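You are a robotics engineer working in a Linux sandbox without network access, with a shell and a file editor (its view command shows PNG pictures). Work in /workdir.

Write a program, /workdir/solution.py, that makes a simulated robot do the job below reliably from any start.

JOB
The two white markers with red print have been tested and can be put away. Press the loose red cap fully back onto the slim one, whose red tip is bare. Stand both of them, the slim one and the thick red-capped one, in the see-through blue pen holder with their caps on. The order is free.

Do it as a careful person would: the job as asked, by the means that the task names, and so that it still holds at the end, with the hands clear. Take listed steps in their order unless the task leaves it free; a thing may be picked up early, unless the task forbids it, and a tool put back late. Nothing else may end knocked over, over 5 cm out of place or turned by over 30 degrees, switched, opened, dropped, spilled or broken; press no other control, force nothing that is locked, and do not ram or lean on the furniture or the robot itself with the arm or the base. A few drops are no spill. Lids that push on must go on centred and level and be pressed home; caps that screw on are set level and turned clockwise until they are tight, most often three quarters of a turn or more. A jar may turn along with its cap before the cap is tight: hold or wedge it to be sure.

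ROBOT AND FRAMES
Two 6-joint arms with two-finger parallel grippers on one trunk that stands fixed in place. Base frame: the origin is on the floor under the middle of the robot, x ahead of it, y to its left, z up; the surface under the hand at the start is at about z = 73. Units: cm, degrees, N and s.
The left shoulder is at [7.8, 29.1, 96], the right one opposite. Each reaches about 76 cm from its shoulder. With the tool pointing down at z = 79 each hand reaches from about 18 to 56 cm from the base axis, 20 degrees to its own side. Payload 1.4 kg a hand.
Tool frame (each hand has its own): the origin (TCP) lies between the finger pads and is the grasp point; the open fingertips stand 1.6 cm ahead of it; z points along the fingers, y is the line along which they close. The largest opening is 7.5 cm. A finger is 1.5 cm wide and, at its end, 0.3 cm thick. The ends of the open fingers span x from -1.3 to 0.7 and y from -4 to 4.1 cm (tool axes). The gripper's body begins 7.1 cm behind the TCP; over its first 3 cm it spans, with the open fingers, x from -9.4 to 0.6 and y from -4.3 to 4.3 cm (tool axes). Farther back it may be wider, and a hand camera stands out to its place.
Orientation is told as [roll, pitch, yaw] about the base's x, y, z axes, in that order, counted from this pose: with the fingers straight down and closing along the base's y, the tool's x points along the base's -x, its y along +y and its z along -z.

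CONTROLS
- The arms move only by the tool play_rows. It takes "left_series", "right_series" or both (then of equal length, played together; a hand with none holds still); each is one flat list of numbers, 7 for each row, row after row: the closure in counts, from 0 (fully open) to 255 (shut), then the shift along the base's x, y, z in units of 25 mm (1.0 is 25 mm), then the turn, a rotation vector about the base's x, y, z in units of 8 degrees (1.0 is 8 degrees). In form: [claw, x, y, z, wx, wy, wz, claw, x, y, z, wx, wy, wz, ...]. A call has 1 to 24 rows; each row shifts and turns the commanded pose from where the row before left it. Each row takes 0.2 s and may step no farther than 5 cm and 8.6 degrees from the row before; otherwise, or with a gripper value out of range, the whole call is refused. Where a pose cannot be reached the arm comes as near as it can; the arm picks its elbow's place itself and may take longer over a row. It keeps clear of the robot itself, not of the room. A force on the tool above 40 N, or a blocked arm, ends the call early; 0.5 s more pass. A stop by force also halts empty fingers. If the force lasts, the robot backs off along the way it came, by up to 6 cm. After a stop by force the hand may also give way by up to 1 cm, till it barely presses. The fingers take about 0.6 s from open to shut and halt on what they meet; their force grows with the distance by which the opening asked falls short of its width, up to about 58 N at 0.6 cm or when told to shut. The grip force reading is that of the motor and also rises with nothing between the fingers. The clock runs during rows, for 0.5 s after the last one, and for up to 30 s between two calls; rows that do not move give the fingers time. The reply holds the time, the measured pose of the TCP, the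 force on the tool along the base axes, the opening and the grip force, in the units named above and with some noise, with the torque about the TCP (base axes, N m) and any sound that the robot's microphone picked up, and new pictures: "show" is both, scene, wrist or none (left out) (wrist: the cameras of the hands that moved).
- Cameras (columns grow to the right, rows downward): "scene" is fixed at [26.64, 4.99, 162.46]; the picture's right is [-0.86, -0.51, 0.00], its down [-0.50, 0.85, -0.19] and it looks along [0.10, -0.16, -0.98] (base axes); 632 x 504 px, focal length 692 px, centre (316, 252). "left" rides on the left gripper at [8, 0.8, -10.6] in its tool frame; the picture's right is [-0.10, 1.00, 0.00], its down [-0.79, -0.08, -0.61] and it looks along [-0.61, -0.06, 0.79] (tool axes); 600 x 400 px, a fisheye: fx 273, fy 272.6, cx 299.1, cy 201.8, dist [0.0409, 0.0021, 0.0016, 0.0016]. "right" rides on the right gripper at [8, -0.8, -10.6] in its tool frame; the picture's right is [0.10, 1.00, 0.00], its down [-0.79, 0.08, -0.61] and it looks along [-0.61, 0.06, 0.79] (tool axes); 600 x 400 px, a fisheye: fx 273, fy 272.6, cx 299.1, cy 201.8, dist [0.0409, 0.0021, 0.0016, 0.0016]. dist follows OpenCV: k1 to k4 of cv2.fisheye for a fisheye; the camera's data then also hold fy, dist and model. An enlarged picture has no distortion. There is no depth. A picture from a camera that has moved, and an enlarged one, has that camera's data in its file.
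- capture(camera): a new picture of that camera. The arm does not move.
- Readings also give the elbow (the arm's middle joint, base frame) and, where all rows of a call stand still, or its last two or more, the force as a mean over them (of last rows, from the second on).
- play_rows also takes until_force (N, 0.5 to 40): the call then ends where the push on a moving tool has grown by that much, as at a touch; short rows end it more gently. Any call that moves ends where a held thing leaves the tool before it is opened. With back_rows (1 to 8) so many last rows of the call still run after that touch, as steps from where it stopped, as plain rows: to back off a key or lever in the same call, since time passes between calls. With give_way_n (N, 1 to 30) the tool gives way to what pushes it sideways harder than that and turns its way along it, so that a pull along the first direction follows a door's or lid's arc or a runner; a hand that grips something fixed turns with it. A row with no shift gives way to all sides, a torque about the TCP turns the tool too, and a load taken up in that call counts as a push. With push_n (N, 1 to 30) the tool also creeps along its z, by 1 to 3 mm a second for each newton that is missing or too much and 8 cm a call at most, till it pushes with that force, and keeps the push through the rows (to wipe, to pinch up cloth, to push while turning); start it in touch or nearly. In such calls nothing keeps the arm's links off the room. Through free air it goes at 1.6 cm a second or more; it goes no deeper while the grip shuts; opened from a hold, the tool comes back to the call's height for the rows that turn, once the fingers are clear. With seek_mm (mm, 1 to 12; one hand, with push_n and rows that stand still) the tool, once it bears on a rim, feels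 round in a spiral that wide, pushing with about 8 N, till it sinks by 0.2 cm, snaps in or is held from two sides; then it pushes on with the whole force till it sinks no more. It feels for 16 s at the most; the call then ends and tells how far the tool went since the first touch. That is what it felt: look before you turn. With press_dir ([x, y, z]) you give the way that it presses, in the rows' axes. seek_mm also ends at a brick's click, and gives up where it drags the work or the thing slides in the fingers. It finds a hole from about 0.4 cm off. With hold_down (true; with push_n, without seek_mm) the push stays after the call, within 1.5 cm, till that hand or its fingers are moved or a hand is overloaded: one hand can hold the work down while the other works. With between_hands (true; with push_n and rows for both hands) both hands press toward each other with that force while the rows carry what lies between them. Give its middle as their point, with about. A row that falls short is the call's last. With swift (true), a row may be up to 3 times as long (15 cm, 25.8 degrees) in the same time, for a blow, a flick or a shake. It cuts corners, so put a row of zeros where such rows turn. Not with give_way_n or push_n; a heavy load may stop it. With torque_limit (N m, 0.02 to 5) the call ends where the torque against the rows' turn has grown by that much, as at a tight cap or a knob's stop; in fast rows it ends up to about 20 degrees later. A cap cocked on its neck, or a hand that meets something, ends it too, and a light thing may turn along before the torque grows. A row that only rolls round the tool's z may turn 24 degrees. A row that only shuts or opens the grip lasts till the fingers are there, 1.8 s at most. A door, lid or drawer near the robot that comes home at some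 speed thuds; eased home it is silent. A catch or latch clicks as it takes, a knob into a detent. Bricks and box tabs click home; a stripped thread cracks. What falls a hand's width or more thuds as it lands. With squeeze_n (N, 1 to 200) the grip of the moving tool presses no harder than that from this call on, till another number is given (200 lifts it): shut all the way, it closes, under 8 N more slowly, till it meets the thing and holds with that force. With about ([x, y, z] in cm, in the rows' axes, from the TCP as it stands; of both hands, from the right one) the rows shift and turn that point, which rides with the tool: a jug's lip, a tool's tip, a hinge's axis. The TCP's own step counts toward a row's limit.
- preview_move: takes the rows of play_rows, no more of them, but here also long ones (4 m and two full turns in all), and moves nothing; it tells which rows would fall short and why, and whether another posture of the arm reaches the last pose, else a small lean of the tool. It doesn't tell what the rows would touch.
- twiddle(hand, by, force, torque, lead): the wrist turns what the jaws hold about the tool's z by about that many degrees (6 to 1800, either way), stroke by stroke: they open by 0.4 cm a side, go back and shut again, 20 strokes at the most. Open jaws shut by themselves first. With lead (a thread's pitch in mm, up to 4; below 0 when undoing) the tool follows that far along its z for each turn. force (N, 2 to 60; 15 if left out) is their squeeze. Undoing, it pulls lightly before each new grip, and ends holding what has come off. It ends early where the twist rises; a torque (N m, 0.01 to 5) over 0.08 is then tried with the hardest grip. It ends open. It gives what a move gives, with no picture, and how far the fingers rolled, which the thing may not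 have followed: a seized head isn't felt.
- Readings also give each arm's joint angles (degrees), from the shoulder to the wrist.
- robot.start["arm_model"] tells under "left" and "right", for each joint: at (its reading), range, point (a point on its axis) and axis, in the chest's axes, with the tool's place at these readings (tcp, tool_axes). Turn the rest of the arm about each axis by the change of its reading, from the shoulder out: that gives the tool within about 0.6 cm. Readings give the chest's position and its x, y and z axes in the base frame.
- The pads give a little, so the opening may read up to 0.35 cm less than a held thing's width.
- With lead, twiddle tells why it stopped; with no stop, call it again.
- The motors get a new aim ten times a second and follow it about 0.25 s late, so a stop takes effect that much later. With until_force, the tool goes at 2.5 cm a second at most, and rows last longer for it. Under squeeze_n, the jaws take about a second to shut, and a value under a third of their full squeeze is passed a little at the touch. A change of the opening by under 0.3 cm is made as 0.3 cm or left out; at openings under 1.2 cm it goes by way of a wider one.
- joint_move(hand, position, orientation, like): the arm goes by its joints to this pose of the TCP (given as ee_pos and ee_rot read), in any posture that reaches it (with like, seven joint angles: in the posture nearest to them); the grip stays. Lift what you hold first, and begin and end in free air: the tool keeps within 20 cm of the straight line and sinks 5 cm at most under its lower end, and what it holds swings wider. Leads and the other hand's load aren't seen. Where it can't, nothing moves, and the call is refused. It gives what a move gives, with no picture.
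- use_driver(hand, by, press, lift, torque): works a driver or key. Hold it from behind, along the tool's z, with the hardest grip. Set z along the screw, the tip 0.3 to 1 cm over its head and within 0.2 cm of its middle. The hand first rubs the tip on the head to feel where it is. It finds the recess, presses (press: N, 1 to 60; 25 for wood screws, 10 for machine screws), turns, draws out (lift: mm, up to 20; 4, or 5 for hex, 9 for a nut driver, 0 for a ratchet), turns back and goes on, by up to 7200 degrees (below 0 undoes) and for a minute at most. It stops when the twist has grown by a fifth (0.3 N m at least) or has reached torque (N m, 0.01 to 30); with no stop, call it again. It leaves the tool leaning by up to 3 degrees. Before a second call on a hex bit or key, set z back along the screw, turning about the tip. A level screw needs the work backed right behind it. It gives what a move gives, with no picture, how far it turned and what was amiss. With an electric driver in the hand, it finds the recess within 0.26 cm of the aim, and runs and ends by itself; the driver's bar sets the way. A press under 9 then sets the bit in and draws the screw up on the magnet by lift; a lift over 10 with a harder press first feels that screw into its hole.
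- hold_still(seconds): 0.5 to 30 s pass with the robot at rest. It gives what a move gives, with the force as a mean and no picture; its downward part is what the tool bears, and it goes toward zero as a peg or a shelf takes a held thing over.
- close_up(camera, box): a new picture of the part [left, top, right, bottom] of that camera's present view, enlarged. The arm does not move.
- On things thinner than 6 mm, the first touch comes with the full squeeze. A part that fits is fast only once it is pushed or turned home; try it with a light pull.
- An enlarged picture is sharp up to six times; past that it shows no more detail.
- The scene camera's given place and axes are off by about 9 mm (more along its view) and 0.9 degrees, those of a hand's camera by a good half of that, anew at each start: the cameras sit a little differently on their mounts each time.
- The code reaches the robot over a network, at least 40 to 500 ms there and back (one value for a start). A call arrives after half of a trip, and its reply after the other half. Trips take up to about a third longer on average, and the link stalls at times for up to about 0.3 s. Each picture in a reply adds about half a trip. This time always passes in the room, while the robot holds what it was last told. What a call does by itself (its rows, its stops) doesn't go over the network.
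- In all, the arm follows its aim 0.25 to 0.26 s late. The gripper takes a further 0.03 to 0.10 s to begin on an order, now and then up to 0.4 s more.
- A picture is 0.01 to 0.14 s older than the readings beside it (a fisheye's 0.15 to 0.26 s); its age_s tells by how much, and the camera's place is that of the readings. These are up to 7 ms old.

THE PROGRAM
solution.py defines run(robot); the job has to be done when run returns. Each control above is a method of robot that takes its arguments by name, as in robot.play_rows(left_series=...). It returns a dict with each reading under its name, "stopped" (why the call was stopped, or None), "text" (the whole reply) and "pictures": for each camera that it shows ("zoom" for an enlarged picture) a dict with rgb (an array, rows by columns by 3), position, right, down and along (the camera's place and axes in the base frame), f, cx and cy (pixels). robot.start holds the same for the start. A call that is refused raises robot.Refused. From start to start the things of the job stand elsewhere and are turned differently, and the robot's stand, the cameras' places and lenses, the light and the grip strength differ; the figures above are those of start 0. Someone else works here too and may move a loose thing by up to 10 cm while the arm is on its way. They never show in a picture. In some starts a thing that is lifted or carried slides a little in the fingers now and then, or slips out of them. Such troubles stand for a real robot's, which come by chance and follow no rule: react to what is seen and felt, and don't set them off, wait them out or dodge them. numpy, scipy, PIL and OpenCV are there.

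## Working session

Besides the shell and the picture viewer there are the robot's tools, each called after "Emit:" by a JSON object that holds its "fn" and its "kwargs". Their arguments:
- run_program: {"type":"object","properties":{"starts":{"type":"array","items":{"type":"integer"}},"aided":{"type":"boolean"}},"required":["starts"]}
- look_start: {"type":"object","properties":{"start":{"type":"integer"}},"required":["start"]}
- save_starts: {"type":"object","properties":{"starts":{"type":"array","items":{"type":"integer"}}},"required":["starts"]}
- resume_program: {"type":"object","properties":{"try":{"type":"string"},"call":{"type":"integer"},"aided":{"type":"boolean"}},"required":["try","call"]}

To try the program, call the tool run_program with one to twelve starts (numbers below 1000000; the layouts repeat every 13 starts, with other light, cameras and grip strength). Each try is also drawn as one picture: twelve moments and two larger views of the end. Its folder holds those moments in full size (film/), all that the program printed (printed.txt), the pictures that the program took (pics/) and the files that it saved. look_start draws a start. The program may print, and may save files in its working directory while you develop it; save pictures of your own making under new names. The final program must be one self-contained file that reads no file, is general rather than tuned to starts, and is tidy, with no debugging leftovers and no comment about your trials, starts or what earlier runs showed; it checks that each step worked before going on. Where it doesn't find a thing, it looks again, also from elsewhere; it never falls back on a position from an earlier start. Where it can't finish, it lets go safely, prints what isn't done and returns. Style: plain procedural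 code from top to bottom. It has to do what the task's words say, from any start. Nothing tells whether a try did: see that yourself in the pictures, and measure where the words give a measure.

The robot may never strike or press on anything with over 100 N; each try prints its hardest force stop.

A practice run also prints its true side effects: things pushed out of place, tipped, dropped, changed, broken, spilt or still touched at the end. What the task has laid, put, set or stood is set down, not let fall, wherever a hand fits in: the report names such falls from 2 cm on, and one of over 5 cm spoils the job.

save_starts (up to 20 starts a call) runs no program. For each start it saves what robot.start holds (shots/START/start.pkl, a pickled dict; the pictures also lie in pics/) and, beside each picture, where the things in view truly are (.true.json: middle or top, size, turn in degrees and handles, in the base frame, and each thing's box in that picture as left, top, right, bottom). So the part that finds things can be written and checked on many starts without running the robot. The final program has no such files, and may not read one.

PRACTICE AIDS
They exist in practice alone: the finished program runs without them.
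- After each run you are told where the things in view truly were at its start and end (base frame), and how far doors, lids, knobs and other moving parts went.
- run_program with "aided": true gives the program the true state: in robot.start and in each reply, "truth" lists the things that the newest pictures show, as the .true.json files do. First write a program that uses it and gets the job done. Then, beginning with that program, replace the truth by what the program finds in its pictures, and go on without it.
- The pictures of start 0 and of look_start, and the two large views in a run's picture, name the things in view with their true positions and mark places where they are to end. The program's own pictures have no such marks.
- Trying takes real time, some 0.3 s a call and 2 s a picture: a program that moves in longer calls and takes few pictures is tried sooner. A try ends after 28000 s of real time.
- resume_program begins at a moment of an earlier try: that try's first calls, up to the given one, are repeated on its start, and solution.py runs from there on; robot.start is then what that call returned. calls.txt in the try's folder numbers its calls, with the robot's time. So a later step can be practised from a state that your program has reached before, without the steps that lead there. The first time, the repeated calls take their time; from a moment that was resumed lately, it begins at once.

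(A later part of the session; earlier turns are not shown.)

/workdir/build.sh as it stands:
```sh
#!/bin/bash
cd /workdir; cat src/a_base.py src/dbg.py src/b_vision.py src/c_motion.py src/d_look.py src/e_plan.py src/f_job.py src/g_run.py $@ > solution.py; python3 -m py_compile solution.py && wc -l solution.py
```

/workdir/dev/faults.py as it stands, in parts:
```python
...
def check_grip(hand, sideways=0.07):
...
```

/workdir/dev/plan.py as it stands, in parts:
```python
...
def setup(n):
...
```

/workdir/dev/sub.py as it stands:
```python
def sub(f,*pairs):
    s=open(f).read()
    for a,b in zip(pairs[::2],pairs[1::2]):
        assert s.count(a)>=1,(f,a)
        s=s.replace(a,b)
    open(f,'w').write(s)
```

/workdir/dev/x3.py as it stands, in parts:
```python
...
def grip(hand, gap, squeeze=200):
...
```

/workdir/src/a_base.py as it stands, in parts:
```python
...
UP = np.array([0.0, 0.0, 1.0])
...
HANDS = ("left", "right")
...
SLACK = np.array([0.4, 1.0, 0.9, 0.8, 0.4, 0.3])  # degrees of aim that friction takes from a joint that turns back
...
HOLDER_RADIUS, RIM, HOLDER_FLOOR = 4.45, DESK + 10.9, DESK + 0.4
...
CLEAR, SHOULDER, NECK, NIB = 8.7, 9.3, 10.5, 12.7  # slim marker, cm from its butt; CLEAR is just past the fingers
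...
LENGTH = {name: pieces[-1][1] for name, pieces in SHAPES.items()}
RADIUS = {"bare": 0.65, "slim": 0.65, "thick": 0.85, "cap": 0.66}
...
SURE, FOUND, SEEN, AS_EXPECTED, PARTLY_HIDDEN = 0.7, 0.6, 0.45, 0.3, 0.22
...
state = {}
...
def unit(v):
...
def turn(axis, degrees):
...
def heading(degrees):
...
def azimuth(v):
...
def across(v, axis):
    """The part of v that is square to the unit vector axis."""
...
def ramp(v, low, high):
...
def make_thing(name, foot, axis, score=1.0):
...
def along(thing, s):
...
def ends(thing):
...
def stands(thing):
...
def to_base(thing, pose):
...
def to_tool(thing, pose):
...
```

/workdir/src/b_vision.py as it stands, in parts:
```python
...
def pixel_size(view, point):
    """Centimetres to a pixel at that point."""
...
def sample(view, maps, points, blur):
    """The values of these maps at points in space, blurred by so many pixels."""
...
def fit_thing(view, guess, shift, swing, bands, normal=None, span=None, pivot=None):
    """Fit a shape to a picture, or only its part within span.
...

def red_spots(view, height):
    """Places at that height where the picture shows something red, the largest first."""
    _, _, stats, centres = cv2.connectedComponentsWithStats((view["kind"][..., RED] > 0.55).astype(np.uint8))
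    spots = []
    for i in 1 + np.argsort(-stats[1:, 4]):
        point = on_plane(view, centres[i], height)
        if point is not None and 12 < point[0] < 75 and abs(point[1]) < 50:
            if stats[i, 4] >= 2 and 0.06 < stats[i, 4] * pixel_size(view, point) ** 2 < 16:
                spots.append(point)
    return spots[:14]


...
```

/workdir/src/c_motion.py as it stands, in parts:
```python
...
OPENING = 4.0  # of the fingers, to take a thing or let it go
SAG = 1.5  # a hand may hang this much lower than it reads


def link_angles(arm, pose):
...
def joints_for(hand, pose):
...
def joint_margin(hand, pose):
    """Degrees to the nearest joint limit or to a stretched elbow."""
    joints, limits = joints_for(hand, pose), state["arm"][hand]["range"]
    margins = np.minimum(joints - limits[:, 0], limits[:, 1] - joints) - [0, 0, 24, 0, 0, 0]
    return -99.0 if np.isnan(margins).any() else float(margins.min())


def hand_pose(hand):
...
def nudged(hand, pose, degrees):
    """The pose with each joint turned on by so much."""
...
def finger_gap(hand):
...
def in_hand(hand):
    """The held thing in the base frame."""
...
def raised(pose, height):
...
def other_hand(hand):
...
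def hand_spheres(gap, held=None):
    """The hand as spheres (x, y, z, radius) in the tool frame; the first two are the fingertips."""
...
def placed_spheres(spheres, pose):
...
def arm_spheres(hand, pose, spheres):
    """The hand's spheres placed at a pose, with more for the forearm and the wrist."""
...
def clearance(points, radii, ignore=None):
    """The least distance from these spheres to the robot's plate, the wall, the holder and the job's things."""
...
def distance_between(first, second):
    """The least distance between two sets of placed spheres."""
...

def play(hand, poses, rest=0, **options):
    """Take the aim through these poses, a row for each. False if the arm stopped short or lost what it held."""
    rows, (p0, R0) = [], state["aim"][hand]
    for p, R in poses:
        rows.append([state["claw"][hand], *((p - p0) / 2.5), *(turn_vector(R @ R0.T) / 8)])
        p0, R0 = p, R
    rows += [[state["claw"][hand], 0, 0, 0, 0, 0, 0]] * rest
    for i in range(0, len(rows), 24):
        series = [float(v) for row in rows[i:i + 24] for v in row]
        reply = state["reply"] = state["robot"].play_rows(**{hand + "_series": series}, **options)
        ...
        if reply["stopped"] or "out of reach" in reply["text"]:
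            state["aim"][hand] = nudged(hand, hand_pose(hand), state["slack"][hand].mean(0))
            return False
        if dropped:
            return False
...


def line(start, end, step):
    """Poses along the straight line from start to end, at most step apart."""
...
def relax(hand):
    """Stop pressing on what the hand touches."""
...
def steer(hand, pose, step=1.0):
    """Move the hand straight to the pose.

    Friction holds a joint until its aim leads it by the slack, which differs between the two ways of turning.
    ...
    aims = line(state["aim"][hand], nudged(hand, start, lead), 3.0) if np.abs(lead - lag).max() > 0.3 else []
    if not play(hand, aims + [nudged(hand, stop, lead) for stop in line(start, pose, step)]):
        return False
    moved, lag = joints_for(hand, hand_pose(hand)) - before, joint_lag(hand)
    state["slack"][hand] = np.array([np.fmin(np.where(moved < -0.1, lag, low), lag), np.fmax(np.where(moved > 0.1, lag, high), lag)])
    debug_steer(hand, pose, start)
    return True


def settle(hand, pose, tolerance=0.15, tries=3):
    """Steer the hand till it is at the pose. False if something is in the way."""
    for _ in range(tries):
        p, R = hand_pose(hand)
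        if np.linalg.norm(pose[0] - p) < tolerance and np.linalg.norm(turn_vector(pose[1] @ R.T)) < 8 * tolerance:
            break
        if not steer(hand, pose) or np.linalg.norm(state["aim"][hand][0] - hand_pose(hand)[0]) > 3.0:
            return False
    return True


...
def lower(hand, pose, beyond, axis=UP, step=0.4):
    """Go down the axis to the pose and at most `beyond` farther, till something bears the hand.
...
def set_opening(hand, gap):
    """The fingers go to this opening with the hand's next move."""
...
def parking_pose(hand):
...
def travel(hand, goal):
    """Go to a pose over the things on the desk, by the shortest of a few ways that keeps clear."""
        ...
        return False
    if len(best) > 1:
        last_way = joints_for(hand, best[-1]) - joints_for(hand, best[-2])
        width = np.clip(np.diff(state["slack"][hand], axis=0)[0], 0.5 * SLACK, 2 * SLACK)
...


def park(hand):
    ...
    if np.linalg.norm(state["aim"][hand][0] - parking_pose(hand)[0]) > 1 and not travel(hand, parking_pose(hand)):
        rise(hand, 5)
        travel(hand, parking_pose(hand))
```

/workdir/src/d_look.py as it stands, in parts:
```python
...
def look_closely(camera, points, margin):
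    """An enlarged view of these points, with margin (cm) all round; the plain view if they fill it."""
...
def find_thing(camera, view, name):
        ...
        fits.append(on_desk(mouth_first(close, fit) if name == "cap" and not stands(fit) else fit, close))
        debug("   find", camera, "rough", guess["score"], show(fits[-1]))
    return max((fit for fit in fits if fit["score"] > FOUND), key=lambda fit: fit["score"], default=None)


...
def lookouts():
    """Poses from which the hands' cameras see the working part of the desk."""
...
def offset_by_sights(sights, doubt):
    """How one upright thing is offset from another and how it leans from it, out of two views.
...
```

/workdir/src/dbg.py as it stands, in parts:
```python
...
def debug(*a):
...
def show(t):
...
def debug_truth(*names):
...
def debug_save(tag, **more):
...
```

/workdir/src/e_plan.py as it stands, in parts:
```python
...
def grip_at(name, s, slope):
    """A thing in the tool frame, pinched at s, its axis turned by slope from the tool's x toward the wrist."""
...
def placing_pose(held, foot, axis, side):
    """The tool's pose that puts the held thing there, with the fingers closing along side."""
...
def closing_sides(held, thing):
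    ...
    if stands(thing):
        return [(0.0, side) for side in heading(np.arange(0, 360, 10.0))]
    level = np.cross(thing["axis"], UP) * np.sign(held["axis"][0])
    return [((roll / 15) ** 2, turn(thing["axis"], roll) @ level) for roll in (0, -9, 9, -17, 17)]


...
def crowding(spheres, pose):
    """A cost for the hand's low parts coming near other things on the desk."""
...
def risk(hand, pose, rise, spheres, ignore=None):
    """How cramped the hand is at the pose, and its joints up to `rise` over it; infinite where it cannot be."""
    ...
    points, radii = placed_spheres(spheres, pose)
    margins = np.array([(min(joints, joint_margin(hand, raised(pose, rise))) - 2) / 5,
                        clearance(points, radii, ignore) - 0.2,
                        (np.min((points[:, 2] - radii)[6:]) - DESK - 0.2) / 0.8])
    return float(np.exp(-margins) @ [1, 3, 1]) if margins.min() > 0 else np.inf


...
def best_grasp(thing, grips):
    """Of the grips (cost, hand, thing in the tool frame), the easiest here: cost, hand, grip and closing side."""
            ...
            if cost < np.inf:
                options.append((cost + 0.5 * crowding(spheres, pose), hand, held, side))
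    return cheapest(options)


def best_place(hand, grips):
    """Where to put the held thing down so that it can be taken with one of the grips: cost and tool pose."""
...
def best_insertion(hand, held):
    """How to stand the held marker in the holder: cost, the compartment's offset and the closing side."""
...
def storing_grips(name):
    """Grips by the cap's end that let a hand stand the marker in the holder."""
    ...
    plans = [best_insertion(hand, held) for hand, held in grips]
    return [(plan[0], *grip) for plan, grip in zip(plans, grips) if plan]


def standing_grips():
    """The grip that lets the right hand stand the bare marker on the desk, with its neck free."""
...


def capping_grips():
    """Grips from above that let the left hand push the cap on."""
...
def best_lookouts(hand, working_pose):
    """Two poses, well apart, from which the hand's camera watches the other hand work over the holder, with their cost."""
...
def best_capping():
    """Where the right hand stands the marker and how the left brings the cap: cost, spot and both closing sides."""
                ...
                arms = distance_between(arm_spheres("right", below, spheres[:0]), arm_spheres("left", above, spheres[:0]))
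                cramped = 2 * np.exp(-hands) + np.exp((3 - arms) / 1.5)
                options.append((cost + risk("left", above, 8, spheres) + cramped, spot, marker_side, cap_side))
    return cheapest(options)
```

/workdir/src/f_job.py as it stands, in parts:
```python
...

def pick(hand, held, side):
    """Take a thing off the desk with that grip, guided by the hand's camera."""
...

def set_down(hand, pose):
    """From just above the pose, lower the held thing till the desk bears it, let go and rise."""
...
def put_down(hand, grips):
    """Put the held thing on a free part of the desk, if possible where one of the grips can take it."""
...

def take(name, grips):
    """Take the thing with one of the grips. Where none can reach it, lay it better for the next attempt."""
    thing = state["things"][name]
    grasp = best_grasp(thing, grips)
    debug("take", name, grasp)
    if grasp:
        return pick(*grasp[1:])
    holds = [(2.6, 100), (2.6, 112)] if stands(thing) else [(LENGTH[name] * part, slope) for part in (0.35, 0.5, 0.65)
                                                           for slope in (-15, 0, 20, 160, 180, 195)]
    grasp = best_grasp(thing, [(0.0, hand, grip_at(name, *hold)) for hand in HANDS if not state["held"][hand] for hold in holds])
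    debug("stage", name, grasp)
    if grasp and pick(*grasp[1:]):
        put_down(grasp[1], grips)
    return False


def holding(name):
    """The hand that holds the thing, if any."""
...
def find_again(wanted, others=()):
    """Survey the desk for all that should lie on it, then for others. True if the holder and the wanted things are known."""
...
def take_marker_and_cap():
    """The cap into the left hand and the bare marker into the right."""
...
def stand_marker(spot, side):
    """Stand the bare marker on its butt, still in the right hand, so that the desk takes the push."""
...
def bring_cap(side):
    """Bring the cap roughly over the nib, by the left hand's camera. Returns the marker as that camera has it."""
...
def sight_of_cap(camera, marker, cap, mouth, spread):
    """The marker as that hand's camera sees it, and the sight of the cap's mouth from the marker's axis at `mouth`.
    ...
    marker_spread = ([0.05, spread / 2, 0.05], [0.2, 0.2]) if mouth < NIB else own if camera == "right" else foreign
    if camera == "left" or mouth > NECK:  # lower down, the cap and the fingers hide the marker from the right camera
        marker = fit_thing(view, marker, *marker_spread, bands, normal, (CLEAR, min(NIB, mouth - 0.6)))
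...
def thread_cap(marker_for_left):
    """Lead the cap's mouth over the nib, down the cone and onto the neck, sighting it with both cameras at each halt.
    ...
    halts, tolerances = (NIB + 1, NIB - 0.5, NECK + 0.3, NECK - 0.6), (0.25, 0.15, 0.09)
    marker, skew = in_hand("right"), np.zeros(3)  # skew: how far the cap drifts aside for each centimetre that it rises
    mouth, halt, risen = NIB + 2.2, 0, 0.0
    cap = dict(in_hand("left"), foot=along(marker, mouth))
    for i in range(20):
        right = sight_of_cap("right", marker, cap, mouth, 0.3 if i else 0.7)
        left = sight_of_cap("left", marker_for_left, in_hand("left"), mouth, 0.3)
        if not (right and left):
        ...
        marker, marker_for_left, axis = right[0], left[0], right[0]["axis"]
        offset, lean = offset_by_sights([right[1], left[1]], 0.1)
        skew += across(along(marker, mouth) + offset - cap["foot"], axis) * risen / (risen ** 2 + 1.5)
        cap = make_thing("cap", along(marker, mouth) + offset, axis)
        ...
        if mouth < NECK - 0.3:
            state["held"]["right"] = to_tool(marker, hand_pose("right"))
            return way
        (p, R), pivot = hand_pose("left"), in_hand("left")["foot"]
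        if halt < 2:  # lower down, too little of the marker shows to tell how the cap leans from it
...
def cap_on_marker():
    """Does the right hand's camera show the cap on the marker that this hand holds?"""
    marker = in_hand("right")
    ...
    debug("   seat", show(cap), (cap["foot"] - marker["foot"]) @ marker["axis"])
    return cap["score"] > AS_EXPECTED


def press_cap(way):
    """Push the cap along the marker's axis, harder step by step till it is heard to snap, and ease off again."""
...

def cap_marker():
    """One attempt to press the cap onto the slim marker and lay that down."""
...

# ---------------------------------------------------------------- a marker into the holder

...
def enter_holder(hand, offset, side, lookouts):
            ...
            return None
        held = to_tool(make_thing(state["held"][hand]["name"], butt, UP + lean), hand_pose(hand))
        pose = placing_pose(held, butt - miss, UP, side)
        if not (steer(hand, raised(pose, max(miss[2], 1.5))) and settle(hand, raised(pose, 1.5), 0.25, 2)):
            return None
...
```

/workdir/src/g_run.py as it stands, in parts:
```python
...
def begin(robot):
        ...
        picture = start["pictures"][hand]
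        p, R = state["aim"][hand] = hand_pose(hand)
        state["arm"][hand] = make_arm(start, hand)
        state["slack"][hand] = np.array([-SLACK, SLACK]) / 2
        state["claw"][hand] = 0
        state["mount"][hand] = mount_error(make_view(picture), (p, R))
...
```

```bash
cd /workdir && cp -r src src_before_ctx9 && cat > /tmp/p.py <<'EOF'
exec(open('dev/sub.py').read())
sub('src/b_vision.py',
'def red_spots(view, height):',
'''def clip_direction(view, cap):
    """The way from a standing cap's axis to its clip, whose top shows as a red speck with two sharp sides."""
    ring = heading(np.arange(0, 360, 3.0))
    points = along(cap, 3.9) + np.linspace(0.65, 0.95, 9)[:, None, None] * ring
    red = sample(view, ["rgb"], points, 0.02 / pixel_size(view, cap["foot"]))[0] @ [1, -1, 0]
    rise = np.roll(red, -1, 1) - np.roll(red, 1, 1)
    return ring[np.argmax(np.maximum(np.minimum(np.roll(rise, 5, 1), -np.roll(rise, -5, 1)), 0).mean(0))]


def red_spots(view, height):''')
sub('src/d_look.py',
'''        debug("   find", camera''',
'''        if stands(fit):
            fits[-1]["clip"] = clip_direction(close, fit)
            debug("   clip", fits[-1]["clip"])
        debug("   find", camera''')
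sub('src/c_motion.py',
'''    """Degrees to the nearest joint limit or to a stretched elbow."""
    joints, limits = joints_for(hand, pose), state["arm"][hand]["range"]
    margins = np.minimum(joints - limits[:, 0], limits[:, 1] - joints) - [0, 0, 24, 0, 0, 0]
''',
'''    """Degrees to the nearest joint limit. An almost straight elbow counts for less, since it has little reach to give."""
    joints, limits = joints_for(hand, pose), state["arm"][hand]["range"]
    margins = np.r_[joints - limits[:, 0], limits[:, 1] - joints, ((joints[2] - limits[2, 0]) / 12) ** 2 - 4]
''',
'''            state["aim"][hand] = nudged(hand, hand_pose(hand), state["slack"][hand].mean(0))
            return False
        if dropped:''',
'''            take_aim(hand)
            return False
        if dropped:''',
'''def play(hand, poses, rest=0, **options):''',
'''def take_aim(hand):
    """Reckon the aim anew from where the hand is, as at the start and after a stop."""
    state["aim"][hand], state["slack"][hand] = hand_pose(hand), np.array([-SLACK, SLACK]) / 2


def trailing(hand):
    """How far the hand is from its aim."""
    return float(np.linalg.norm(state["aim"][hand][0] - hand_pose(hand)[0]))


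def play(hand, poses, rest=0, **options):''',
'''    """Move the hand straight to the pose.
''','''    """Move the hand straight to the pose. False if it is out of reach or something is in the way.
''',
'''for stop in line(start, pose, step)]):
        return False
''','''for stop in line(start, pose, step)]):
        return False
    if trailing(hand) > BLOCKED:
        debug("BLOCKED steer", trailing(hand))
        relax(hand)
        return False
''',
'''        if not steer(hand, pose) or np.linalg.norm(state["aim"][hand][0] - hand_pose(hand)[0]) > 3.0:
''','''        if not steer(hand, pose):
''',
'''SAG = 1.5  # a hand may hang this much lower than it reads
''','''SAG = 1.5  # a hand may hang this much lower than it reads
BLOCKED = 3.0  # a hand that trails its aim by more than this is held up
''',
'''    if len(best) > 1:
''','''    debug("   travel lag", trailing(hand))
    if trailing(hand) > BLOCKED:
        debug("BLOCKED travel", trailing(hand))
        play(hand, ([start] + best)[-2:-6:-1])
        return False
    if len(best) > 1:
''',
'''        rise(hand, 5)
        travel(hand, parking_pose(hand))
''','''        rise(hand, 5)
        travel(hand, parking_pose(hand))
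''')
sub('src/g_run.py',
'''        p, R = state["aim"][hand] = hand_pose(hand)
''','''        p, R = hand_pose(hand)
        take_aim(hand)
''',
'''        state["slack"][hand] = np.array([-SLACK, SLACK]) / 2
''','')
sub('src/e_plan.py',
'''        return [(0.0, side) for side in heading(np.arange(0, 360, 10.0))]
''','''        clip = thing.get("clip", UP)  # a cap that is pinched on its clip may shoot out
        return [(4 * (side @ clip) ** 2, side) for side in heading(np.arange(0, 360, 10.0))]
''',
'''    return [((roll / 15) ** 2, turn(thing["axis"], roll) @ level) for roll in (0, -9, 9, -17, 17)]''',
'''    return [((roll / 10) ** 2, turn(thing["axis"], roll) @ level) for roll in (0, -7, 7, -14, 14)]''',
'''    margins = np.array([(min(joints, joint_margin(hand, raised(pose, rise))) - 2) / 5,
                        clearance(points, radii, ignore) - 0.2,''',
'''    margins = np.array([(min(joints, joint_margin(hand, raised(pose, rise))) - 2) / 6,
                        (clearance(points, radii, ignore) - 0.2) / 1.3,''',
'''@ [1, 3, 1])''','''@ [2, 4, 1])''',
'''cost + 0.5 * crowding(spheres, pose), hand''','''cost + 1.5 * crowding(spheres, pose), hand''',
'''def standing_grips():''',
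'''def moving_grips(thing):
    """Grips from above with which a free hand can move a thing to a better place."""
    name = thing["name"]
    holds = [(2.8, 100), (2.8, 112)] if stands(thing) else [(LENGTH[name] * part, slope) for part in (0.35, 0.5, 0.65)
                                                           for slope in (-15, 0, 20, 160, 180, 195)]
    return [(0.0, hand, grip_at(name, *hold)) for hand in HANDS if not state["held"][hand] for hold in holds]


def standing_grips():''',
'''np.exp((3 - arms) / 1.5)
                options.append((cost + risk("left"''','''np.exp((6 - arms) / 2)
                options.append((cost + risk("left"''')
EOF
python3 /tmp/p.py && ./build.sh && cat > dev/plan2.py <<'EOF'
exec(open('dev/plan.py').read().split("if __name__")[0])
def info(hand,held,thing,side):
    pose=placing_pose(held,thing['foot'],thing['axis'],side)
    return '%s ax %s side %s margin %.0f clear %.1f'%(hand,held['axis'],side,min(joint_margin(hand,pose),joint_margin(hand,raised(pose,7))),clearance(*placed_spheres(hand_spheres(OPENING),pose),thing['name']))
def plan_take(name,G):
    th=state['things'][name]
    g=best_grasp(th,G); h=best_grasp(th,moving_grips(th)); later=min(x[0] for x in G)
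    print('  ',name,'direct',g and '%.2f %s'%(g[0]-later,info(g[1],g[2],th,g[3])))
    print('        move  ',h and '%.2f %s'%(h[0],info(h[1],h[2],th,h[3])))
    if h and (not g or g[0]>h[0]+later+1):
        del state['things'][name]; state['held'][h[1]]=h[2]; state['reply']=dict(state['reply']); 
        pl=best_place(h[1],G); th=state['things'][name]=to_base(h[2],pl[1]); state['held'][h[1]]=None
        g=best_grasp(th,G); print('        STAGE place %.2f'%(pl[0]-later),show(th),g and '%.2f %s'%(g[0]-later,info(g[1],g[2],th,g[3])))
    del state['things'][name]
    return g
for n in [int(a) for a in sys.argv[1:]] or [0,1,2,3,4,5,7,8,9,10,11,12]:
    sx,sy=setup(n); t0=time.time(); state['things']['cap']['clip']=np.array([-1.,0,0])
    print('==',n,sx,sy,state['holder']['top'])
    for name in ('thick','slim'):
        G=storing_grips(name)
        if name=='thick':
            g=plan_take(name,G)
        else:
            state['held']['right']=grip_at('slim',7.5,20); pl=best_place('right',G); th=to_base(state['held']['right'],pl[1]); state['held']['right']=None
            g=best_grasp(th,G); print('   slim place %.2f'%(pl[0]-min(x[0] for x in G)),show(th),info(g[1],g[2],th,g[3]))
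        c,hand,held,side=g
        ins=best_insertion(hand,held); state['held'][hand]=held
        over=placing_pose(held,state['holder']['top']+ins[1]+(7.5 if state['stored'] else 5)*UP,UP,ins[2])
        lo=best_lookouts(other_hand(hand),over)
        print('        ins %.2f'%ins[0],ins[1],'head %.0f'%azimuth(over[1][:,2]),'margin %.0f %.0f'%(joint_margin(hand,over),joint_margin(hand,raised(over,-16))),'look %.2f'%lo[0],'%.1fs'%(time.time()-t0))
        state['held'][hand]=None; state['stored'][name]=ins[1]
        if name=='thick':
            a=plan_take('cap',capping_grips()); state['held']['left']=a[2]
            b=plan_take('bare',standing_grips())
            state['held']={'left':a[2],'right':grip_at('bare',7.5,20)}
            p=best_capping(); sp=hand_spheres(1.2)
            below=placing_pose(state['held']['right'],p[1],UP,p[2]); above=placing_pose(a[2],p[1]+SHOULDER*UP,UP,p[3])
            print('   capping %.2f'%p[0],p[1],round(azimuth(p[2])),round(azimuth(p[3])),'margins %.0f %.0f'%(joint_margin('right',below),min(joint_margin('left',above),joint_margin('left',raised(above,8)))),'arms %.1f'%distance_between(arm_spheres("right", below, sp[:0]), arm_spheres("left", above, sp[:0])),'hands %.1f'%distance_between(placed_spheres(sp, below), placed_spheres(sp, above)))
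            state['held']=dict.fromkeys(HANDS)
print([round(joint_margin(h,p)) for h,p in lookouts()],[round(joint_margin(h,parking_pose(h))) for h in HANDS])
EOF
python3 dev/plan2.py 2>&1 | sed 's/  */ /g; s/ score 1.00//' | cut -c1-200
```

```text
1689 solution.py
== 0 45.0 -16.6 [55.2 -6.3 83.9]
 thick direct 2.53 right ax [-0.91 0. -0.41] side [0.99 0. 0.12] margin 6 clear 2.1
 move 0.41 right ax [ 0.94 0. -0.34] side [-1. 0. 0.] margin 22 clear 3.5
 STAGE place 0.62 thick mid [29. 14. 73.85] axis [-0. -1. -0.] 0.24 left ax [-0.96 0. -0.28] side [ 1. -0. 0.] margin 30 clear 5.9
 ins 1.97 [-0.7 2.36 0. ] head -70 margin 44 44 look 3.61 1.0s
 cap direct 1.54 left ax [-0.37 0. -0.93] side [0.5 0.87 0. ] margin 43 clear 2.8
 move 0.38 right ax [-0.17 0. -0.98] side [0. 1. 0.] margin 47 clear 3.3
 STAGE place 0.17 cap mid [ 33. -10. 75.15] axis [0. 0. 1.] 0.01 left ax [-0.37 0. -0.93] side [0.98 0.17 0. ] margin 40 clear 9.0
 bare direct 0.30 right ax [ 0.94 0. -0.34] side [-1. 0. 0.] margin 43 clear 3.8
 move 0.17 right ax [-0.94 0. -0.34] side [1. 0. 0.] margin 23 clear 6.3
 capping 1.46 [35. 4. 73.] 22 -35 margins 17 16 arms 7.7 hands 1.8
 slim place 0.30 slim mid [ 41. -18. 73.65] axis [-0.5 0.87 0. ] right ax [-0.91 0. -0.41] side [-0.87 -0.5 0. ] margin 41 clear 9.7
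 ins 1.76 [-2.32 -0.82 0. ] head 60 margin 47 47 look 4.03 4.0s
== 1 50.0 -6.6 [58.8 -1.6 83.9]
 thick direct 4.48 left ax [-0.99 0. -0.14] side [0.97 0. 0.24] margin 13 clear 1.4
 move 0.23 left ax [-0.97 0. 0.26] side [1. 0. 0.] margin 28 clear 4.3
 STAGE place 0.34 thick mid [37. 18. 73.85] axis [0.5 0.87 0. ] 0.12 left ax [-0.91 0. -0.41] side [-0.87 0.5 0. ] margin 30 clear 17.6
 ins 1.88 [-1.11 -2.19 0. ] head -60 margin 29 48 look 4.21 1.0s
 cap direct 0.05 left ax [-0.37 0. -0.93] side [0. 1. 0.] margin 52 clear 6.1
 move 0.04 left ax [-0.17 0. -0.98] side [0. 1. 0.] margin 37 clear 6.7
 bare direct 2.67 right ax [ 0.94 0. -0.34] side [-0.99 0. -0.12] margin 37 clear 1.0
 move 0.68 right ax [-0.94 0. -0.34] side [1. 0. 0.] margin 12 clear 3.8
 STAGE place 0.31 bare mid [33. -6. 73.65] axis [ 0.5 -0.87 0. ] 0.05 right ax [ 0.94 0. -0.34] side [-0.87 -0.5 0. ] margin 35 clear 8.5
 capping 1.22 [33. 10. 73.] 30 -30 margins 16 20 arms 8.4 hands 1.9
 slim place 0.42 slim mid [37. 10. 73.65] axis [-0.5 -0.87 -0. ] left ax [-0.91 0. -0.41] side [ 0.87 -0.5 0. ] margin 30 clear 5.8
 ins 1.80 [-2.25 1. 0. ] head -70 margin 24 44 look 4.06 2.9s
== 2 40.0 -6.6 [48.6 -3. 83.9]
 thick direct 4.49 left ax [-0.96 0. -0.28] side [0.99 0. 0.12] margin 22 clear 0.3
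 move 0.10 left ax [-0.97 0. 0.26] side [1. 0. 0.] margin 48 clear 5.4
 STAGE place 0.39 thick mid [33. 18. 73.85] axis [0.5 0.87 0. ] 0.08 left ax [-0.91 0. -0.41] side [-0.87 0.5 0. ] margin 35 clear 13.6
 ins 1.82 [ 1.39 -2.03 0. ] head -60 margin 54 57 look 3.98 1.0s
 cap direct 1.52 left ax [-0.37 0. -0.93] side [ 0.5 -0.87 0. ] margin 12 clear 4.5
 move 1.52 left ax [-0.37 0. -0.93] side [ 0.5 -0.87 0. ] margin 12 clear 4.5
 bare direct 3.12 right ax [ 0.94 0. -0.34] side [-0.97 0. -0.24] margin 55 clear 1.9
 move 1.14 right ax [-0.94 0. -0.34] side [1. 0. 0.] margin 8 clear 3.4
 STAGE place 0.31 bare mid [ 37. -18. 73.65] axis [-0.5 0.87 0. ] 0.06 right ax [ 0.94 0. -0.34] side [0.87 0.5 0. ] margin 31 clear 9.0
 capping 1.80 [31. 2. 73.] 22 -35 margins 17 21 arms 6.3 hands 1.8
 slim place 0.43 slim mid [37. 10. 73.65] axis [-0.5 -0.87 -0. ] left ax [-0.91 0. -0.41] side [ 0.87 -0.5 0. ] margin 30 clear 5.8
 ins 1.73 [-1.58 1.88 0. ] head -60 margin 60 54 look 3.85 2.8s
== 3 40.0 -11.6 [50.2 -4.5 83.9]
 thick direct 2.16 left ax [-0.99 0. -0.14] side [0.99 0. 0.12] margin 19 clear 2.0
 move 0.31 right ax [ 0.94 0. -0.34] side [-1. 0. 0.] margin 31 clear 3.7
 STAGE place 0.79 thick mid [ 29. -14. 73.85] axis [ 0.5 -0.87 -0. ] 0.26 right ax [-0.91 0. -0.41] side [0.87 0.5 0. ] margin 43 clear 4.2
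 ins 1.83 [-0.3 2.44 0. ] head 70 margin 44 44 look 4.10 1.0s
 cap direct 1.30 left ax [-0.37 0. -0.93] side [ 0.5 -0.87 0. ] margin 17 clear 4.5
 move 1.28 left ax [-0.17 0. -0.98] side [ 0.34 -0.94 0. ] margin 13 clear 2.9
 bare direct 1.02 right ax [ 0.94 0. -0.34] side [-0.99 0. -0.12] margin 54 clear 3.0
 move 0.31 right ax [-0.94 0. -0.34] side [1. 0. 0.] margin 16 clear 5.8
 capping 1.77 [31. 2. 73.] 22 -35 margins 17 21 arms 6.3 hands 1.8
 slim place 0.35 slim mid [ 33. -10. 73.65] axis [ 0.5 -0.87 -0. ] right ax [-0.91 0. -0.41] side [0.87 0.5 0. ] margin 41 clear 9.1
 ins 1.75 [ 0.06 -2.46 0. ] head 70 margin 38 38 look 3.78 2.5s
== 4 50.0 -16.6 [59.8 -9.7 83.9]
 thick direct 2.82 right ax [-0.91 0. -0.41] side [0.99 0. 0.12] margin 8 clear 1.5
 move 0.79 left ax [-0.97 0. 0.26] side [0.99 0. 0.12] margin 21 clear 4.2
 STAGE place 0.43 thick mid [37. 18. 73.85] axis [0.5 0.87 0. ] 0.20 left ax [-0.91 0. -0.41] side [-0.87 0.5 0. ] margin 30 clear 17.6
 ins 1.95 [-2.14 1.22 0. ] head -50 margin 26 44 look 4.33 1.0s
 cap direct 0.11 left ax [-0.37 0. -0.93] side [0. 1. 0.] margin 22 clear 6.1
 move 0.02 right ax [-0.17 0. -0.98] side [0. 1. 0.] margin 43 clear 7.8
 bare direct 1.21 right ax [ 0.94 0. -0.34] side [-0.99 0. -0.12] margin 42 clear 2.5
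 move 0.21 right ax [-0.94 0. -0.34] side [1. 0. 0.] margin 26 clear 4.9
 capping 1.30 [31. 8. 73.] 30 -30 margins 18 22 arms 7.4 hands 1.9
 slim place 0.30 slim mid [ 41. -18. 73.65] axis [-0.5 0.87 0. ] right ax [-0.91 0. -0.41] side [-0.87 -0.5 0. ] margin 41 clear 9.7
 ins 2.88 [ 2.13 -1.22 0. ] head 60 margin 21 42 look 4.15 2.4s
== 5 50.0 -16.6 [60. -8.1 83.9]
 thick direct 2.52 right ax [-0.91 0. -0.41] side [0.99 0. 0.12] margin 8 clear 1.8
 move 0.84 right ax [ 0.94 0. -0.34] side [-0.99 0. -0.12] margin 20 clear 4.1
 STAGE place 0.52 thick mid [37. 10. 73.85] axis [-0.5 -0.87 -0. ] 0.23 left ax [-0.91 0. -0.41] side [ 0.87 -0.5 0. ] margin 30 clear 5.9
 ins 1.94 [-2.44 0.34 0. ] head -50 margin 28 46 look 4.36 1.0s
 cap direct 0.11 left ax [-0.37 0. -0.93] side [0. 1. 0.] margin 23 clear 6.1
 move 0.02 right ax [-0.17 0. -0.98] side [0. 1. 0.] margin 43 clear 8.2
 bare direct 0.75 right ax [ 0.94 0. -0.34] side [-1. 0. 0.] margin 36 clear 2.5
 move 0.21 right ax [-0.94 0. -0.34] side [1. 0. 0.] margin 26 clear 4.9
 capping 1.29 [31. 8. 73.] 30 -30 margins 18 22 arms 7.4 hands 1.9
 slim place 0.31 slim mid [ 41. -18. 73.65] axis [-0.5 0.87 0. ] right ax [-0.96 0. -0.28] side [-0.87 -0.5 0. ] margin 39 clear 10.8
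 ins 4.09 [ 2.39 -0.57 0. ] head 70 margin 18 29 look 3.98 2.3s
== 7 45.0 -6.6 [56.1 -1.5 83.9]
 thick direct 1.70 left ax [-0.99 0. -0.14] side [0.99 0. 0.12] margin 20 clear 2.8
 move 0.09 left ax [-0.97 0. 0.26] side [1. 0. 0.] margin 42 clear 5.6
 STAGE place 0.38 thick mid [37. 18. 73.85] axis [0.5 0.87 0. ] 0.11 left ax [-0.91 0. -0.41] side [-0.87 0.5 0. ] margin 30 clear 17.6
 ins 1.85 [-0.67 -2.37 0. ] head -60 margin 38 57 look 4.08 1.0s
 cap direct 1.53 left ax [-0.37 0. -0.93] side [0.5 0.87 0. ] margin 61 clear 2.8
 move 0.38 left ax [-0.17 0. -0.98] side [0. 1. 0.] margin 42 clear 3.3
 STAGE place 0.18 cap mid [37. 14. 75.15] axis [0. 0. 1.] 0.01 left ax [-0.37 0. -0.93] side [0.98 0.17 0. ] margin 52 clear 13.3
 bare direct 0.91 right ax [ 0.94 0. -0.34] side [-0.99 0. -0.12] margin 55 clear 3.3
 move 0.61 right ax [-0.94 0. -0.34] side [1. 0. 0.] margin 10 clear 5.9
 capping 1.30 [31. 8. 73.] 30 -30 margins 18 22 arms 7.4 hands 1.9
 slim place 0.42 slim mid [37. 10. 73.65] axis [-0.5 -0.87 -0. ] left ax [-0.91 0. -0.41] side [ 0.87 -0.5 0. ] margin 30 clear 5.8
 ins 1.77 [-2.4 0.55 0. ] head -60 margin 43 56 look 3.91 4.0s
== 8 45.0 -16.6 [ 53.9 -10.3 83.9]
 thick direct 4.75 right ax [-0.91 0. -0.41] side [0.99 0. 0.12] margin 6 clear 0.5
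 move 0.43 left ax [-0.97 0. 0.26] side [1. 0. 0.] margin 29 clear 3.3
 STAGE place 0.42 thick mid [33. 18. 73.85] axis [-0. -1. 0.] 0.19 left ax [-0.91 0. -0.41] side [ 1. -0. 0.] margin 25 clear 8.0
 ins 1.88 [-1.36 -2.05 0. ] head -60 margin 30 49 look 4.53 1.0s
 cap direct 1.37 left ax [-0.37 0. -0.93] side [ 0.5 -0.87 0. ] margin 14 clear 4.9
 move 0.38 right ax [-0.17 0. -0.98] side [0. 1. 0.] margin 47 clear 3.3
 bare direct 2.04 right ax [ 0.94 0. -0.34] side [-0.99 0. -0.12] margin 44 clear 1.5
 move 0.35 right ax [-0.94 0. -0.34] side [1. 0. 0.] margin 25 clear 3.9
 STAGE place 0.33 bare mid [ 37. -18. 73.65] axis [-0.5 0.87 0. ] 0.06 right ax [ 0.94 0. -0.34] side [0.87 0.5 0. ] margin 31 clear 9.2
 capping 1.75 [33. 2. 73.] 22 -35 margins 18 18 arms 6.5 hands 1.8
 slim place 0.42 slim mid [37. 6. 73.65] axis [-0.5 -0.87 -0. ] left ax [-0.96 0. -0.28] side [ 0.87 -0.5 0. ] margin 28 clear 6.8
 ins 1.87 [-2.11 1.26 0. ] head -70 margin 41 51 look 3.87 2.8s
== 9 45.0 -11.6 [56. -3.9 83.9]
 thick direct 3.11 left ax [-0.99 0. -0.14] side [0.97 0. 0.24] margin 14 clear 3.6
 move 0.28 left ax [-0.97 0. 0.26] side [1. 0. 0.] margin 39 clear 3.8
 STAGE place 0.40 thick mid [37. 18. 73.85] axis [0.5 0.87 0. ] 0.11 left ax [-0.91 0. -0.41] side [-0.87 0.5 0. ] margin 30 clear 17.6
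 ins 1.85 [-0.06 -2.46 0. ] head -60 margin 31 50 look 4.23 1.0s
 cap direct 1.44 left ax [-0.37 0. -0.93] side [ 0.5 -0.87 0. ] margin 12 clear 5.5
 move 0.38 right ax [-0.17 0. -0.98] side [0. 1. 0.] margin 43 clear 3.3
 STAGE place 0.19 cap mid [ 33. -10. 75.15] axis [0. 0. 1.] 0.01 left ax [-0.37 0. -0.93] side [0.98 0.17 0. ] margin 40 clear 9.0
 bare direct 0.54 right ax [ 0.94 0. -0.34] side [-1. 0. 0.] margin 45 clear 2.9
 move 0.24 right ax [-0.94 0. -0.34] side [1. 0. 0.] margin 18 clear 6.6
 capping 1.34 [33. 6. 73.] 26 -35 margins 18 18 arms 7.5 hands 2.0
 slim place 0.43 slim mid [37. 10. 73.65] axis [-0.5 -0.87 -0. ] left ax [-0.91 0. -0.41] side [ 0.87 -0.5 0. ] margin 30 clear 5.8
 ins 1.75 [-0.17 2.45 0. ] head -60 margin 35 55 look 3.83 4.0s
== 10 49.0 -17.3 [54.2 -9.3 83.9]
 thick direct None
 move 2.34 left ax [0.97 0. 0.26] side [-1. 0. 0.] margin 3 clear 2.9
 STAGE place 0.36 thick mid [33. 18. 73.85] axis [0. 1. 0.] 0.12 left ax [-0.91 0. -0.41] side [-1. 0. 0.] margin 38 clear 9.9
 ins 1.88 [ 0.57 -2.39 0. ] head -50 margin 29 47 look 4.40 1.0s
 cap direct 0.16 left ax [-0.37 0. -0.93] side [0. 1. 0.] margin 23 clear 5.1
 move 0.10 right ax [-0.37 0. -0.93] side [0. 1. 0.] margin 60 clear 5.1
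 bare direct 5.86 right ax [ 0.94 0. -0.34] side [-0.97 0. -0.24] margin 42 clear 0.3
 move 0.63 right ax [-0.94 0. -0.34] side [1. 0. 0.] margin 27 clear 2.8
 STAGE place 0.33 bare mid [ 37. -18. 73.65] axis [-0.5 0.87 0. ] 0.06 right ax [ 0.94 0. -0.34] side [0.87 0.5 0. ] margin 31 clear 9.2
 capping 1.65 [33. 4. 73.] 22 -35 margins 13 19 arms 7.5 hands 1.8
 slim place 0.48 slim mid [37. 10. 73.65] axis [-0.5 -0.87 -0. ] left ax [-0.91 0. -0.41] side [ 0.87 -0.5 0. ] margin 30 clear 5.8
 ins 1.74 [-0.56 2.4 0. ] head -60 margin 33 57 look 3.69 2.9s
== 11 40.0 -16.6 [ 49.8 -11.6 83.9]
 thick direct 3.86 left ax [-0.99 0. -0.14] side [0.97 0. 0.24] margin 9 clear 2.4
 move 0.14 left ax [-0.97 0. 0.26] side [1. 0. 0.] margin 45 clear 4.8
 STAGE place 0.37 thick mid [37. 18. 73.85] axis [0.5 0.87 0. ] 0.10 left ax [-0.91 0. -0.41] side [-0.87 0.5 0. ] margin 30 clear 17.6
 ins 1.84 [-0.06 -2.46 0. ] head -60 margin 35 54 look 4.36 1.0s
 cap direct 1.07 left ax [-0.37 0. -0.93] side [ 0.34 -0.94 0. ] margin 11 clear 4.3
 move 1.07 left ax [-0.37 0. -0.93] side [ 0.34 -0.94 0. ] margin 11 clear 4.3
 bare direct 1.54 right ax [ 0.94 0. -0.34] side [-0.99 0. -0.12] margin 46 clear 2.0
 move 0.22 right ax [-0.94 0. -0.34] side [1. 0. 0.] margin 25 clear 4.9
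 STAGE place 0.42 bare mid [ 33. -14. 73.65] axis [ 0.5 -0.87 0. ] 0.13 right ax [ 0.94 0. -0.34] side [-0.87 -0.5 0. ] margin 22 clear 7.1
 capping 2.08 [31. 0. 73.] 18 -40 margins 14 18 arms 6.1 hands 1.9
 slim place 0.48 slim mid [37. 10. 73.65] axis [-0.5 -0.87 -0. ] left ax [-0.91 0. -0.41] side [ 0.87 -0.5 0. ] margin 30 clear 5.8
 ins 1.74 [-0.17 2.45 0. ] head -70 margin 36 55 look 3.70 2.7s
== 12 50.0 -16.6 [ 59.5 -10.8 83.9]
 thick direct 3.24 right ax [-0.91 0. -0.41] side [0.99 0. 0.12] margin 8 clear 1.1
 move 0.73 left ax [-0.97 0. 0.26] side [0.99 0. 0.12] margin 22 clear 4.8
 STAGE place 0.40 thick mid [37. 18. 73.85] axis [0.5 0.87 0. ] 0.21 left ax [-0.96 0. -0.28] side [-0.87 0.5 0. ] margin 35 clear 16.4
 ins 2.00 [-1.99 1.44 0. ] head -50 margin 37 51 look 4.39 1.0s
 cap direct 0.11 left ax [-0.37 0. -0.93] side [0. 1. 0.] margin 23 clear 6.1
 move 0.02 right ax [-0.17 0. -0.98] side [0. 1. 0.] margin 43 clear 7.4
 bare direct 1.64 right ax [ 0.94 0. -0.34] side [-0.99 0. -0.12] margin 42 clear 1.9
 move 0.22 right ax [-0.94 0. -0.34] side [1. 0. 0.] margin 26 clear 4.8
 STAGE place 0.29 bare mid [ 41. -18. 73.65] axis [-0.5 0.87 0. ] 0.05 right ax [ 0.94 0. -0.34] side [0.87 0.5 0. ] margin 34 clear 10.6
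 capping 1.31 [31. 8. 73.] 30 -30 margins 18 22 arms 7.4 hands 1.9
 slim place 0.31 slim mid [ 41. -18. 73.65] axis [-0.5 0.87 0. ] right ax [-0.91 0. -0.41] side [-0.87 -0.5 0. ] margin 41 clear 9.7
 ins 3.12 [ 2. -1.43 0. ] head 50 margin 33 51 look 4.34 2.6s
[33, 31, 7, 26] [26, 26]
```

```bash
cd /workdir && cat > /tmp/p.py <<'EOF'
exec(open('dev/sub.py').read())
sub('src/e_plan.py',
'''        return [(4 * (side @ clip) ** 2, side) for side in heading(np.arange(0, 360, 10.0))]
''','''        return [(3 * ramp(abs(side @ clip), 0.4, 0.9) ** 2 + 0.5 * (side @ clip) ** 2, side) for side in heading(np.arange(0, 360, 10.0))]
''',
'''    return [(plan[0], *grip) for plan, grip in zip(plans, grips) if plan]
''','''    least = min((plan[0] for plan in plans if plan), default=0)
    return [(plan[0] - least, *grip) for plan, grip in zip(plans, grips) if plan]
''')
s=open('src/f_job.py').read()
a=s.index('def pick(hand'); b=s.index('def set_down(')
s=s[:a]+'''def reach_for(hand, held, side):
    """Bring the open fingers round a thing on the desk, guided by the hand's camera. Returns the tool's pose there, or None."""
    thing, spheres = state["things"][held["name"]], hand_spheres(OPENING)
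    p, R = raised(placing_pose(held, thing["foot"], thing["axis"], side), 7)
    away = unit(across(p - state["holder"]["top"], UP))  # till its camera has seen the thing, the hand may be centimetres off
    aside = min((0, 1.5, 3), key=lambda d: risk(hand, (p + d * away, R), 0, spheres) + d / 15)
    set_opening(hand, OPENING)
    if not travel(hand, (p + aside * away, R)):
        return None
    looks = [(3, 1.3, [0.9, 0.5, 0.25, 0.12]), (1.5, 0.4, [0.4, 0.2, 0.1, 0.06]), (0, 0.3, [0.25, 0.12, 0.06])]
    for height, spread, bands in looks if stands(thing) else looks[:2]:
        view = look_closely(hand, ends(thing), 2.5 + 2 * spread)
        shift, swing = ([0.6, spread, spread], [3, 3]) if stands(thing) else ([spread, spread, 0.6], [2 + 2 * spread, 2])
        thing = fit_thing(view, thing, shift, swing, bands)
        debug("   pick", show(thing), "at", hand_pose(hand)[0], "aside", aside)
        pose = placing_pose(held, thing["foot"], thing["axis"], side)
        if thing["score"] < SEEN or not steer(hand, raised(pose, height), 1.5):
            return None
        if height < 3 and not settle(hand, raised(pose, height), 0.25, 3):
            return None
    if stands(thing):
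        debug("   off", np.linalg.norm(pose[0] - hand_pose(hand)[0]))
        return pose if np.linalg.norm(pose[0] - hand_pose(hand)[0]) < 0.6 else None
    height = lower(hand, pose, 1.3)
    debug("   touch", height)
    return pose if height is not None and height < 1.45 else None


def pick(hand, held, side):
    """Take a thing off the desk with that grip."""
    name, pose = held["name"], reach_for(hand, held, side)
    if pose:
        if name == "cap":
            grip(hand, 0, 20)
        grip(hand, 0)
    debug("   gap", finger_gap(hand))
    if abs(finger_gap(hand) - 2 * RADIUS[name] + 0.1) > 0.35:
        grip(hand, OPENING)
        rise(hand, 5)
        return False
    del state["things"][name]
    state["held"][hand] = held
    rise(hand, 4.5)
    if state["held"][hand] and not check_grip(hand, 0.25):
        set_down(hand, pose)
    return state["held"][hand] is not None


'''+s[b:]
a=s.index('def take(name'); b=s.index('def holding(')
s=s[:a]+'''def take(name, grips):
    """Take the thing with one of the grips. Where these are cramped, first move it to a better place."""
    thing = state["things"][name]
    grasp, easy = best_grasp(thing, grips), best_grasp(thing, moving_grips(thing))
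    debug("take", name, grasp, "easy", easy and easy[0])
    if easy and (not grasp or grasp[0] > easy[0] + (3 if name == "cap" else 1)):
        debug("stage", name, easy)
        if not (pick(*easy[1:]) and put_down(easy[1], grips) and find_again([name])):
            return False
        grasp = best_grasp(state["things"][name], grips)
        debug("take", name, grasp)
    return bool(grasp) and pick(*grasp[1:])


'''+s[b:]
open('src/f_job.py','w').write(s)
sub('src/f_job.py',
'''    if camera == "left" or mouth > NECK:  # lower down''','''    if camera == "left" or mouth > NIB - 1:  # lower down''',
'''    marker, skew = in_hand("right"), np.zeros(3)  # skew: how far the cap drifts aside for each centimetre that it rises
    mouth, halt, risen = NIB + 2.2, 0, 0.0
    cap = dict(in_hand("left"), foot=along(marker, mouth))
''','''    skew = np.zeros(3)  # how far the cap drifts aside for each centimetre that it rises
    mouth, halt, risen = NIB + 2.2, 0, 0.0
    cap = dict(in_hand("left"), foot=along(in_hand("right"), mouth))
''',
'''        right = sight_of_cap("right", marker, cap, mouth, 0.3 if i else 0.7)
''','''        right = sight_of_cap("right", in_hand("right"), cap, mouth, 0.3 if i else 0.7)
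''',
'''        offset, lean = offset_by_sights([right[1], left[1]], 0.1)
''','''        state["held"]["right"] = to_tool(marker, hand_pose("right"))
        offset, lean = offset_by_sights([right[1], left[1]], 0.1)
''',
'''            state["held"]["right"] = to_tool(marker, hand_pose("right"))
            return way
''','''            return way
''',
'''    """Does the right hand's camera show the cap on the marker that this hand holds?"""''',
'''    """The cap as the right hand's camera shows it on the marker in that hand; None if it is not there."""''',
'''    return cap["score"] > AS_EXPECTED


def press_cap''','''    return cap if cap["score"] > AS_EXPECTED else None


def press_cap''')
s=open('src/f_job.py').read()
a=s.index('def cap_marker('); b=s.index('# ---------------------------------------------------------------- a marker into')
s=s[:a]+'''def join_cap_and_marker():
    """With both in hand: stand the marker, press the cap on, and let go of the cap if it has snapped home."""
    plan = best_capping()
    debug("capping", plan)
    if not plan:
        put_down("right", standing_grips())
        return
    _, spot, marker_side, cap_side = plan
    if not stand_marker(spot, marker_side):
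        return
    debug_save("align", plan=plan)
    marker = bring_cap(cap_side)
    way = marker and thread_cap(marker)
    if way is not None and press_cap(way):
        state["held"]["left"] = None
        grip("left", OPENING)
    rise("left", 5.5, 1.0)
    debug_truth("red ink slim permanent marker", "slim permanent marker cap")
    if not (state["snapped"] or holding("cap")) and holding("bare"):
        state["things"]["cap"] = cap_on_marker()
        if state["things"]["cap"]:  # it has slid out of the fingers and sits loosely on the neck
            grip("left", OPENING)
            pick("left", capping_grips()[0][2], cap_side)
        state["things"].pop("cap", None)


def cap_marker():
    """One attempt to press the cap onto the slim marker and lay that down."""
    if take_marker_and_cap():
        join_cap_and_marker()
    park("left")
    state["capped"] = state["snapped"] and (not holding("bare") or cap_on_marker() is not None)
    if state["capped"] and holding("bare"):
        state["held"]["right"]["name"] = "slim"
        put_down("right", storing_grips("slim"))
    return state["capped"]


'''+s[b:]
open('src/f_job.py','w').write(s)
sub('src/f_job.py',
'''        held = to_tool(make_thing(state["held"][hand]["name"], butt, UP + lean), hand_pose(hand))
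        pose = placing_pose(held, butt - miss, UP, side)
''','''        for part in (1, 0.5, 0):  # the lean is taken out as far as the arm reaches
            held = to_tool(make_thing(state["held"][hand]["name"], butt, UP + part * lean), hand_pose(hand))
            pose = placing_pose(held, butt - miss, UP, side)
            if min(joint_margin(hand, raised(pose, height)) for height in (miss[2], HOLDER_FLOOR - RIM)) > 0:
                break
        debug("   part", part)
''')
EOF
python3 /tmp/p.py && ./build.sh && grep -n '"snapped"' src/*.py && sed -n '/^def press_cap/,/^def join/p' src/f_job.py && cat dev/faults.py
```

```text
1708 solution.py
src/c_motion.py:179:        state["snapped"] |= "snap" in reply["text"]
src/f_job.py:217:    state["snapped"] = False
src/f_job.py:227:        if not pushed or state["snapped"] and force > 20:
src/f_job.py:230:    return state["snapped"]
src/f_job.py:251:    if not (state["snapped"] or holding("cap")) and holding("bare"):
src/f_job.py:264:    state["capped"] = state["snapped"] and (not holding("bare") or cap_on_marker() is not None)
def press_cap(way):
    """Push the cap along the marker's axis, harder step by step till it is heard to snap, and ease off again."""
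    state["snapped"] = False
    p, R = hand_pose("left")
    if lower("left", (p - 0.7 * way, R), 0, way) is None:
        return False
    start, mouth, drift = hand_pose("left"), in_hand("left")["foot"], np.zeros(3)
    for force in (7, 14, 21, 28):
        offset = start[0] - hand_pose("left")[0]
        drift += 0.5 * across(offset, way)
        pushed = push("left", (start[0] + drift - way * (offset @ way), start[1]), mouth, -force * way)
        debug("   press", force, hand_pose("left")[0] - start[0], "F", state["reply"]["left_ft_force"], "R", hand_pose("right")[0])
        if not pushed or state["snapped"] and force > 20:
            break
    push("left", (start[0] - way * ((start[0] - hand_pose("left")[0]) @ way) / 2, start[1]), mouth, 0 * way)
    return state["snapped"]


def join_cap_and_marker():


# ---- practice only: let go of things on purpose to exercise the recovery paths
FAULT = {"list": None}
def _fault(kind):
    if kind in FAULT["list"]:
        FAULT["list"].remove(kind); debug("FAULT", kind); return True
def _let_slip(hand):
    state["robot"].play_rows(**{hand + "_series": [255 * (1 - 2.6 / 7.5), 0, 0, 0, 0, 0, 0] * 3}); debug_count()
    state["robot"].play_rows(**{hand + "_series": [255, 0, 0, 0, 0, 0, 0] * 3}); debug_count()
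    play(hand, [], 1)
_rise = rise
def rise(hand, height, step=1.5):
    ok = _rise(hand, height, step)
    held = state["held"][hand]
    if held and height == 4.5 and _fault(held["name"] + "_lift"):
        if held["name"] == "cap":
            p, R = hand_pose(hand); a = np.random.default_rng(FAULT["seed"]).uniform(0, 360)
            steer(hand, (p - 1.5 * UP, turn(heading(a), 24) @ R))
        _let_slip(hand)
    return ok
_check_grip = check_grip
def check_grip(hand, sideways=0.07):
    held = state["held"][hand]
    if held and sideways == 0.07 and _fault(held["name"] + "_over"):
        _let_slip(hand)
    return _check_grip(hand, sideways)
_stand_in_holder = stand_in_holder
def stand_in_holder(hand, bottom):
    if _fault(state["held"][hand]["name"] + "_inside"):
        _let_slip(hand)
    return _stand_in_holder(hand, bottom)
_press_cap = press_cap
def press_cap(way):
    if _fault("cap_threaded"):
        _let_slip("left")
    return _press_cap(way) if state["held"]["left"] else False
_run = run
def run(robot):
    key = int(abs(robot.start["pictures"]["scene"]["position"][0]) * 1000) % 1000
    FAULT["seed"] = key
    FAULT["list"] = list(PLANS[key % len(PLANS)])
    state["reply"] = robot.start
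    debug("FAULTS", FAULT["list"])
    _run(robot)
```

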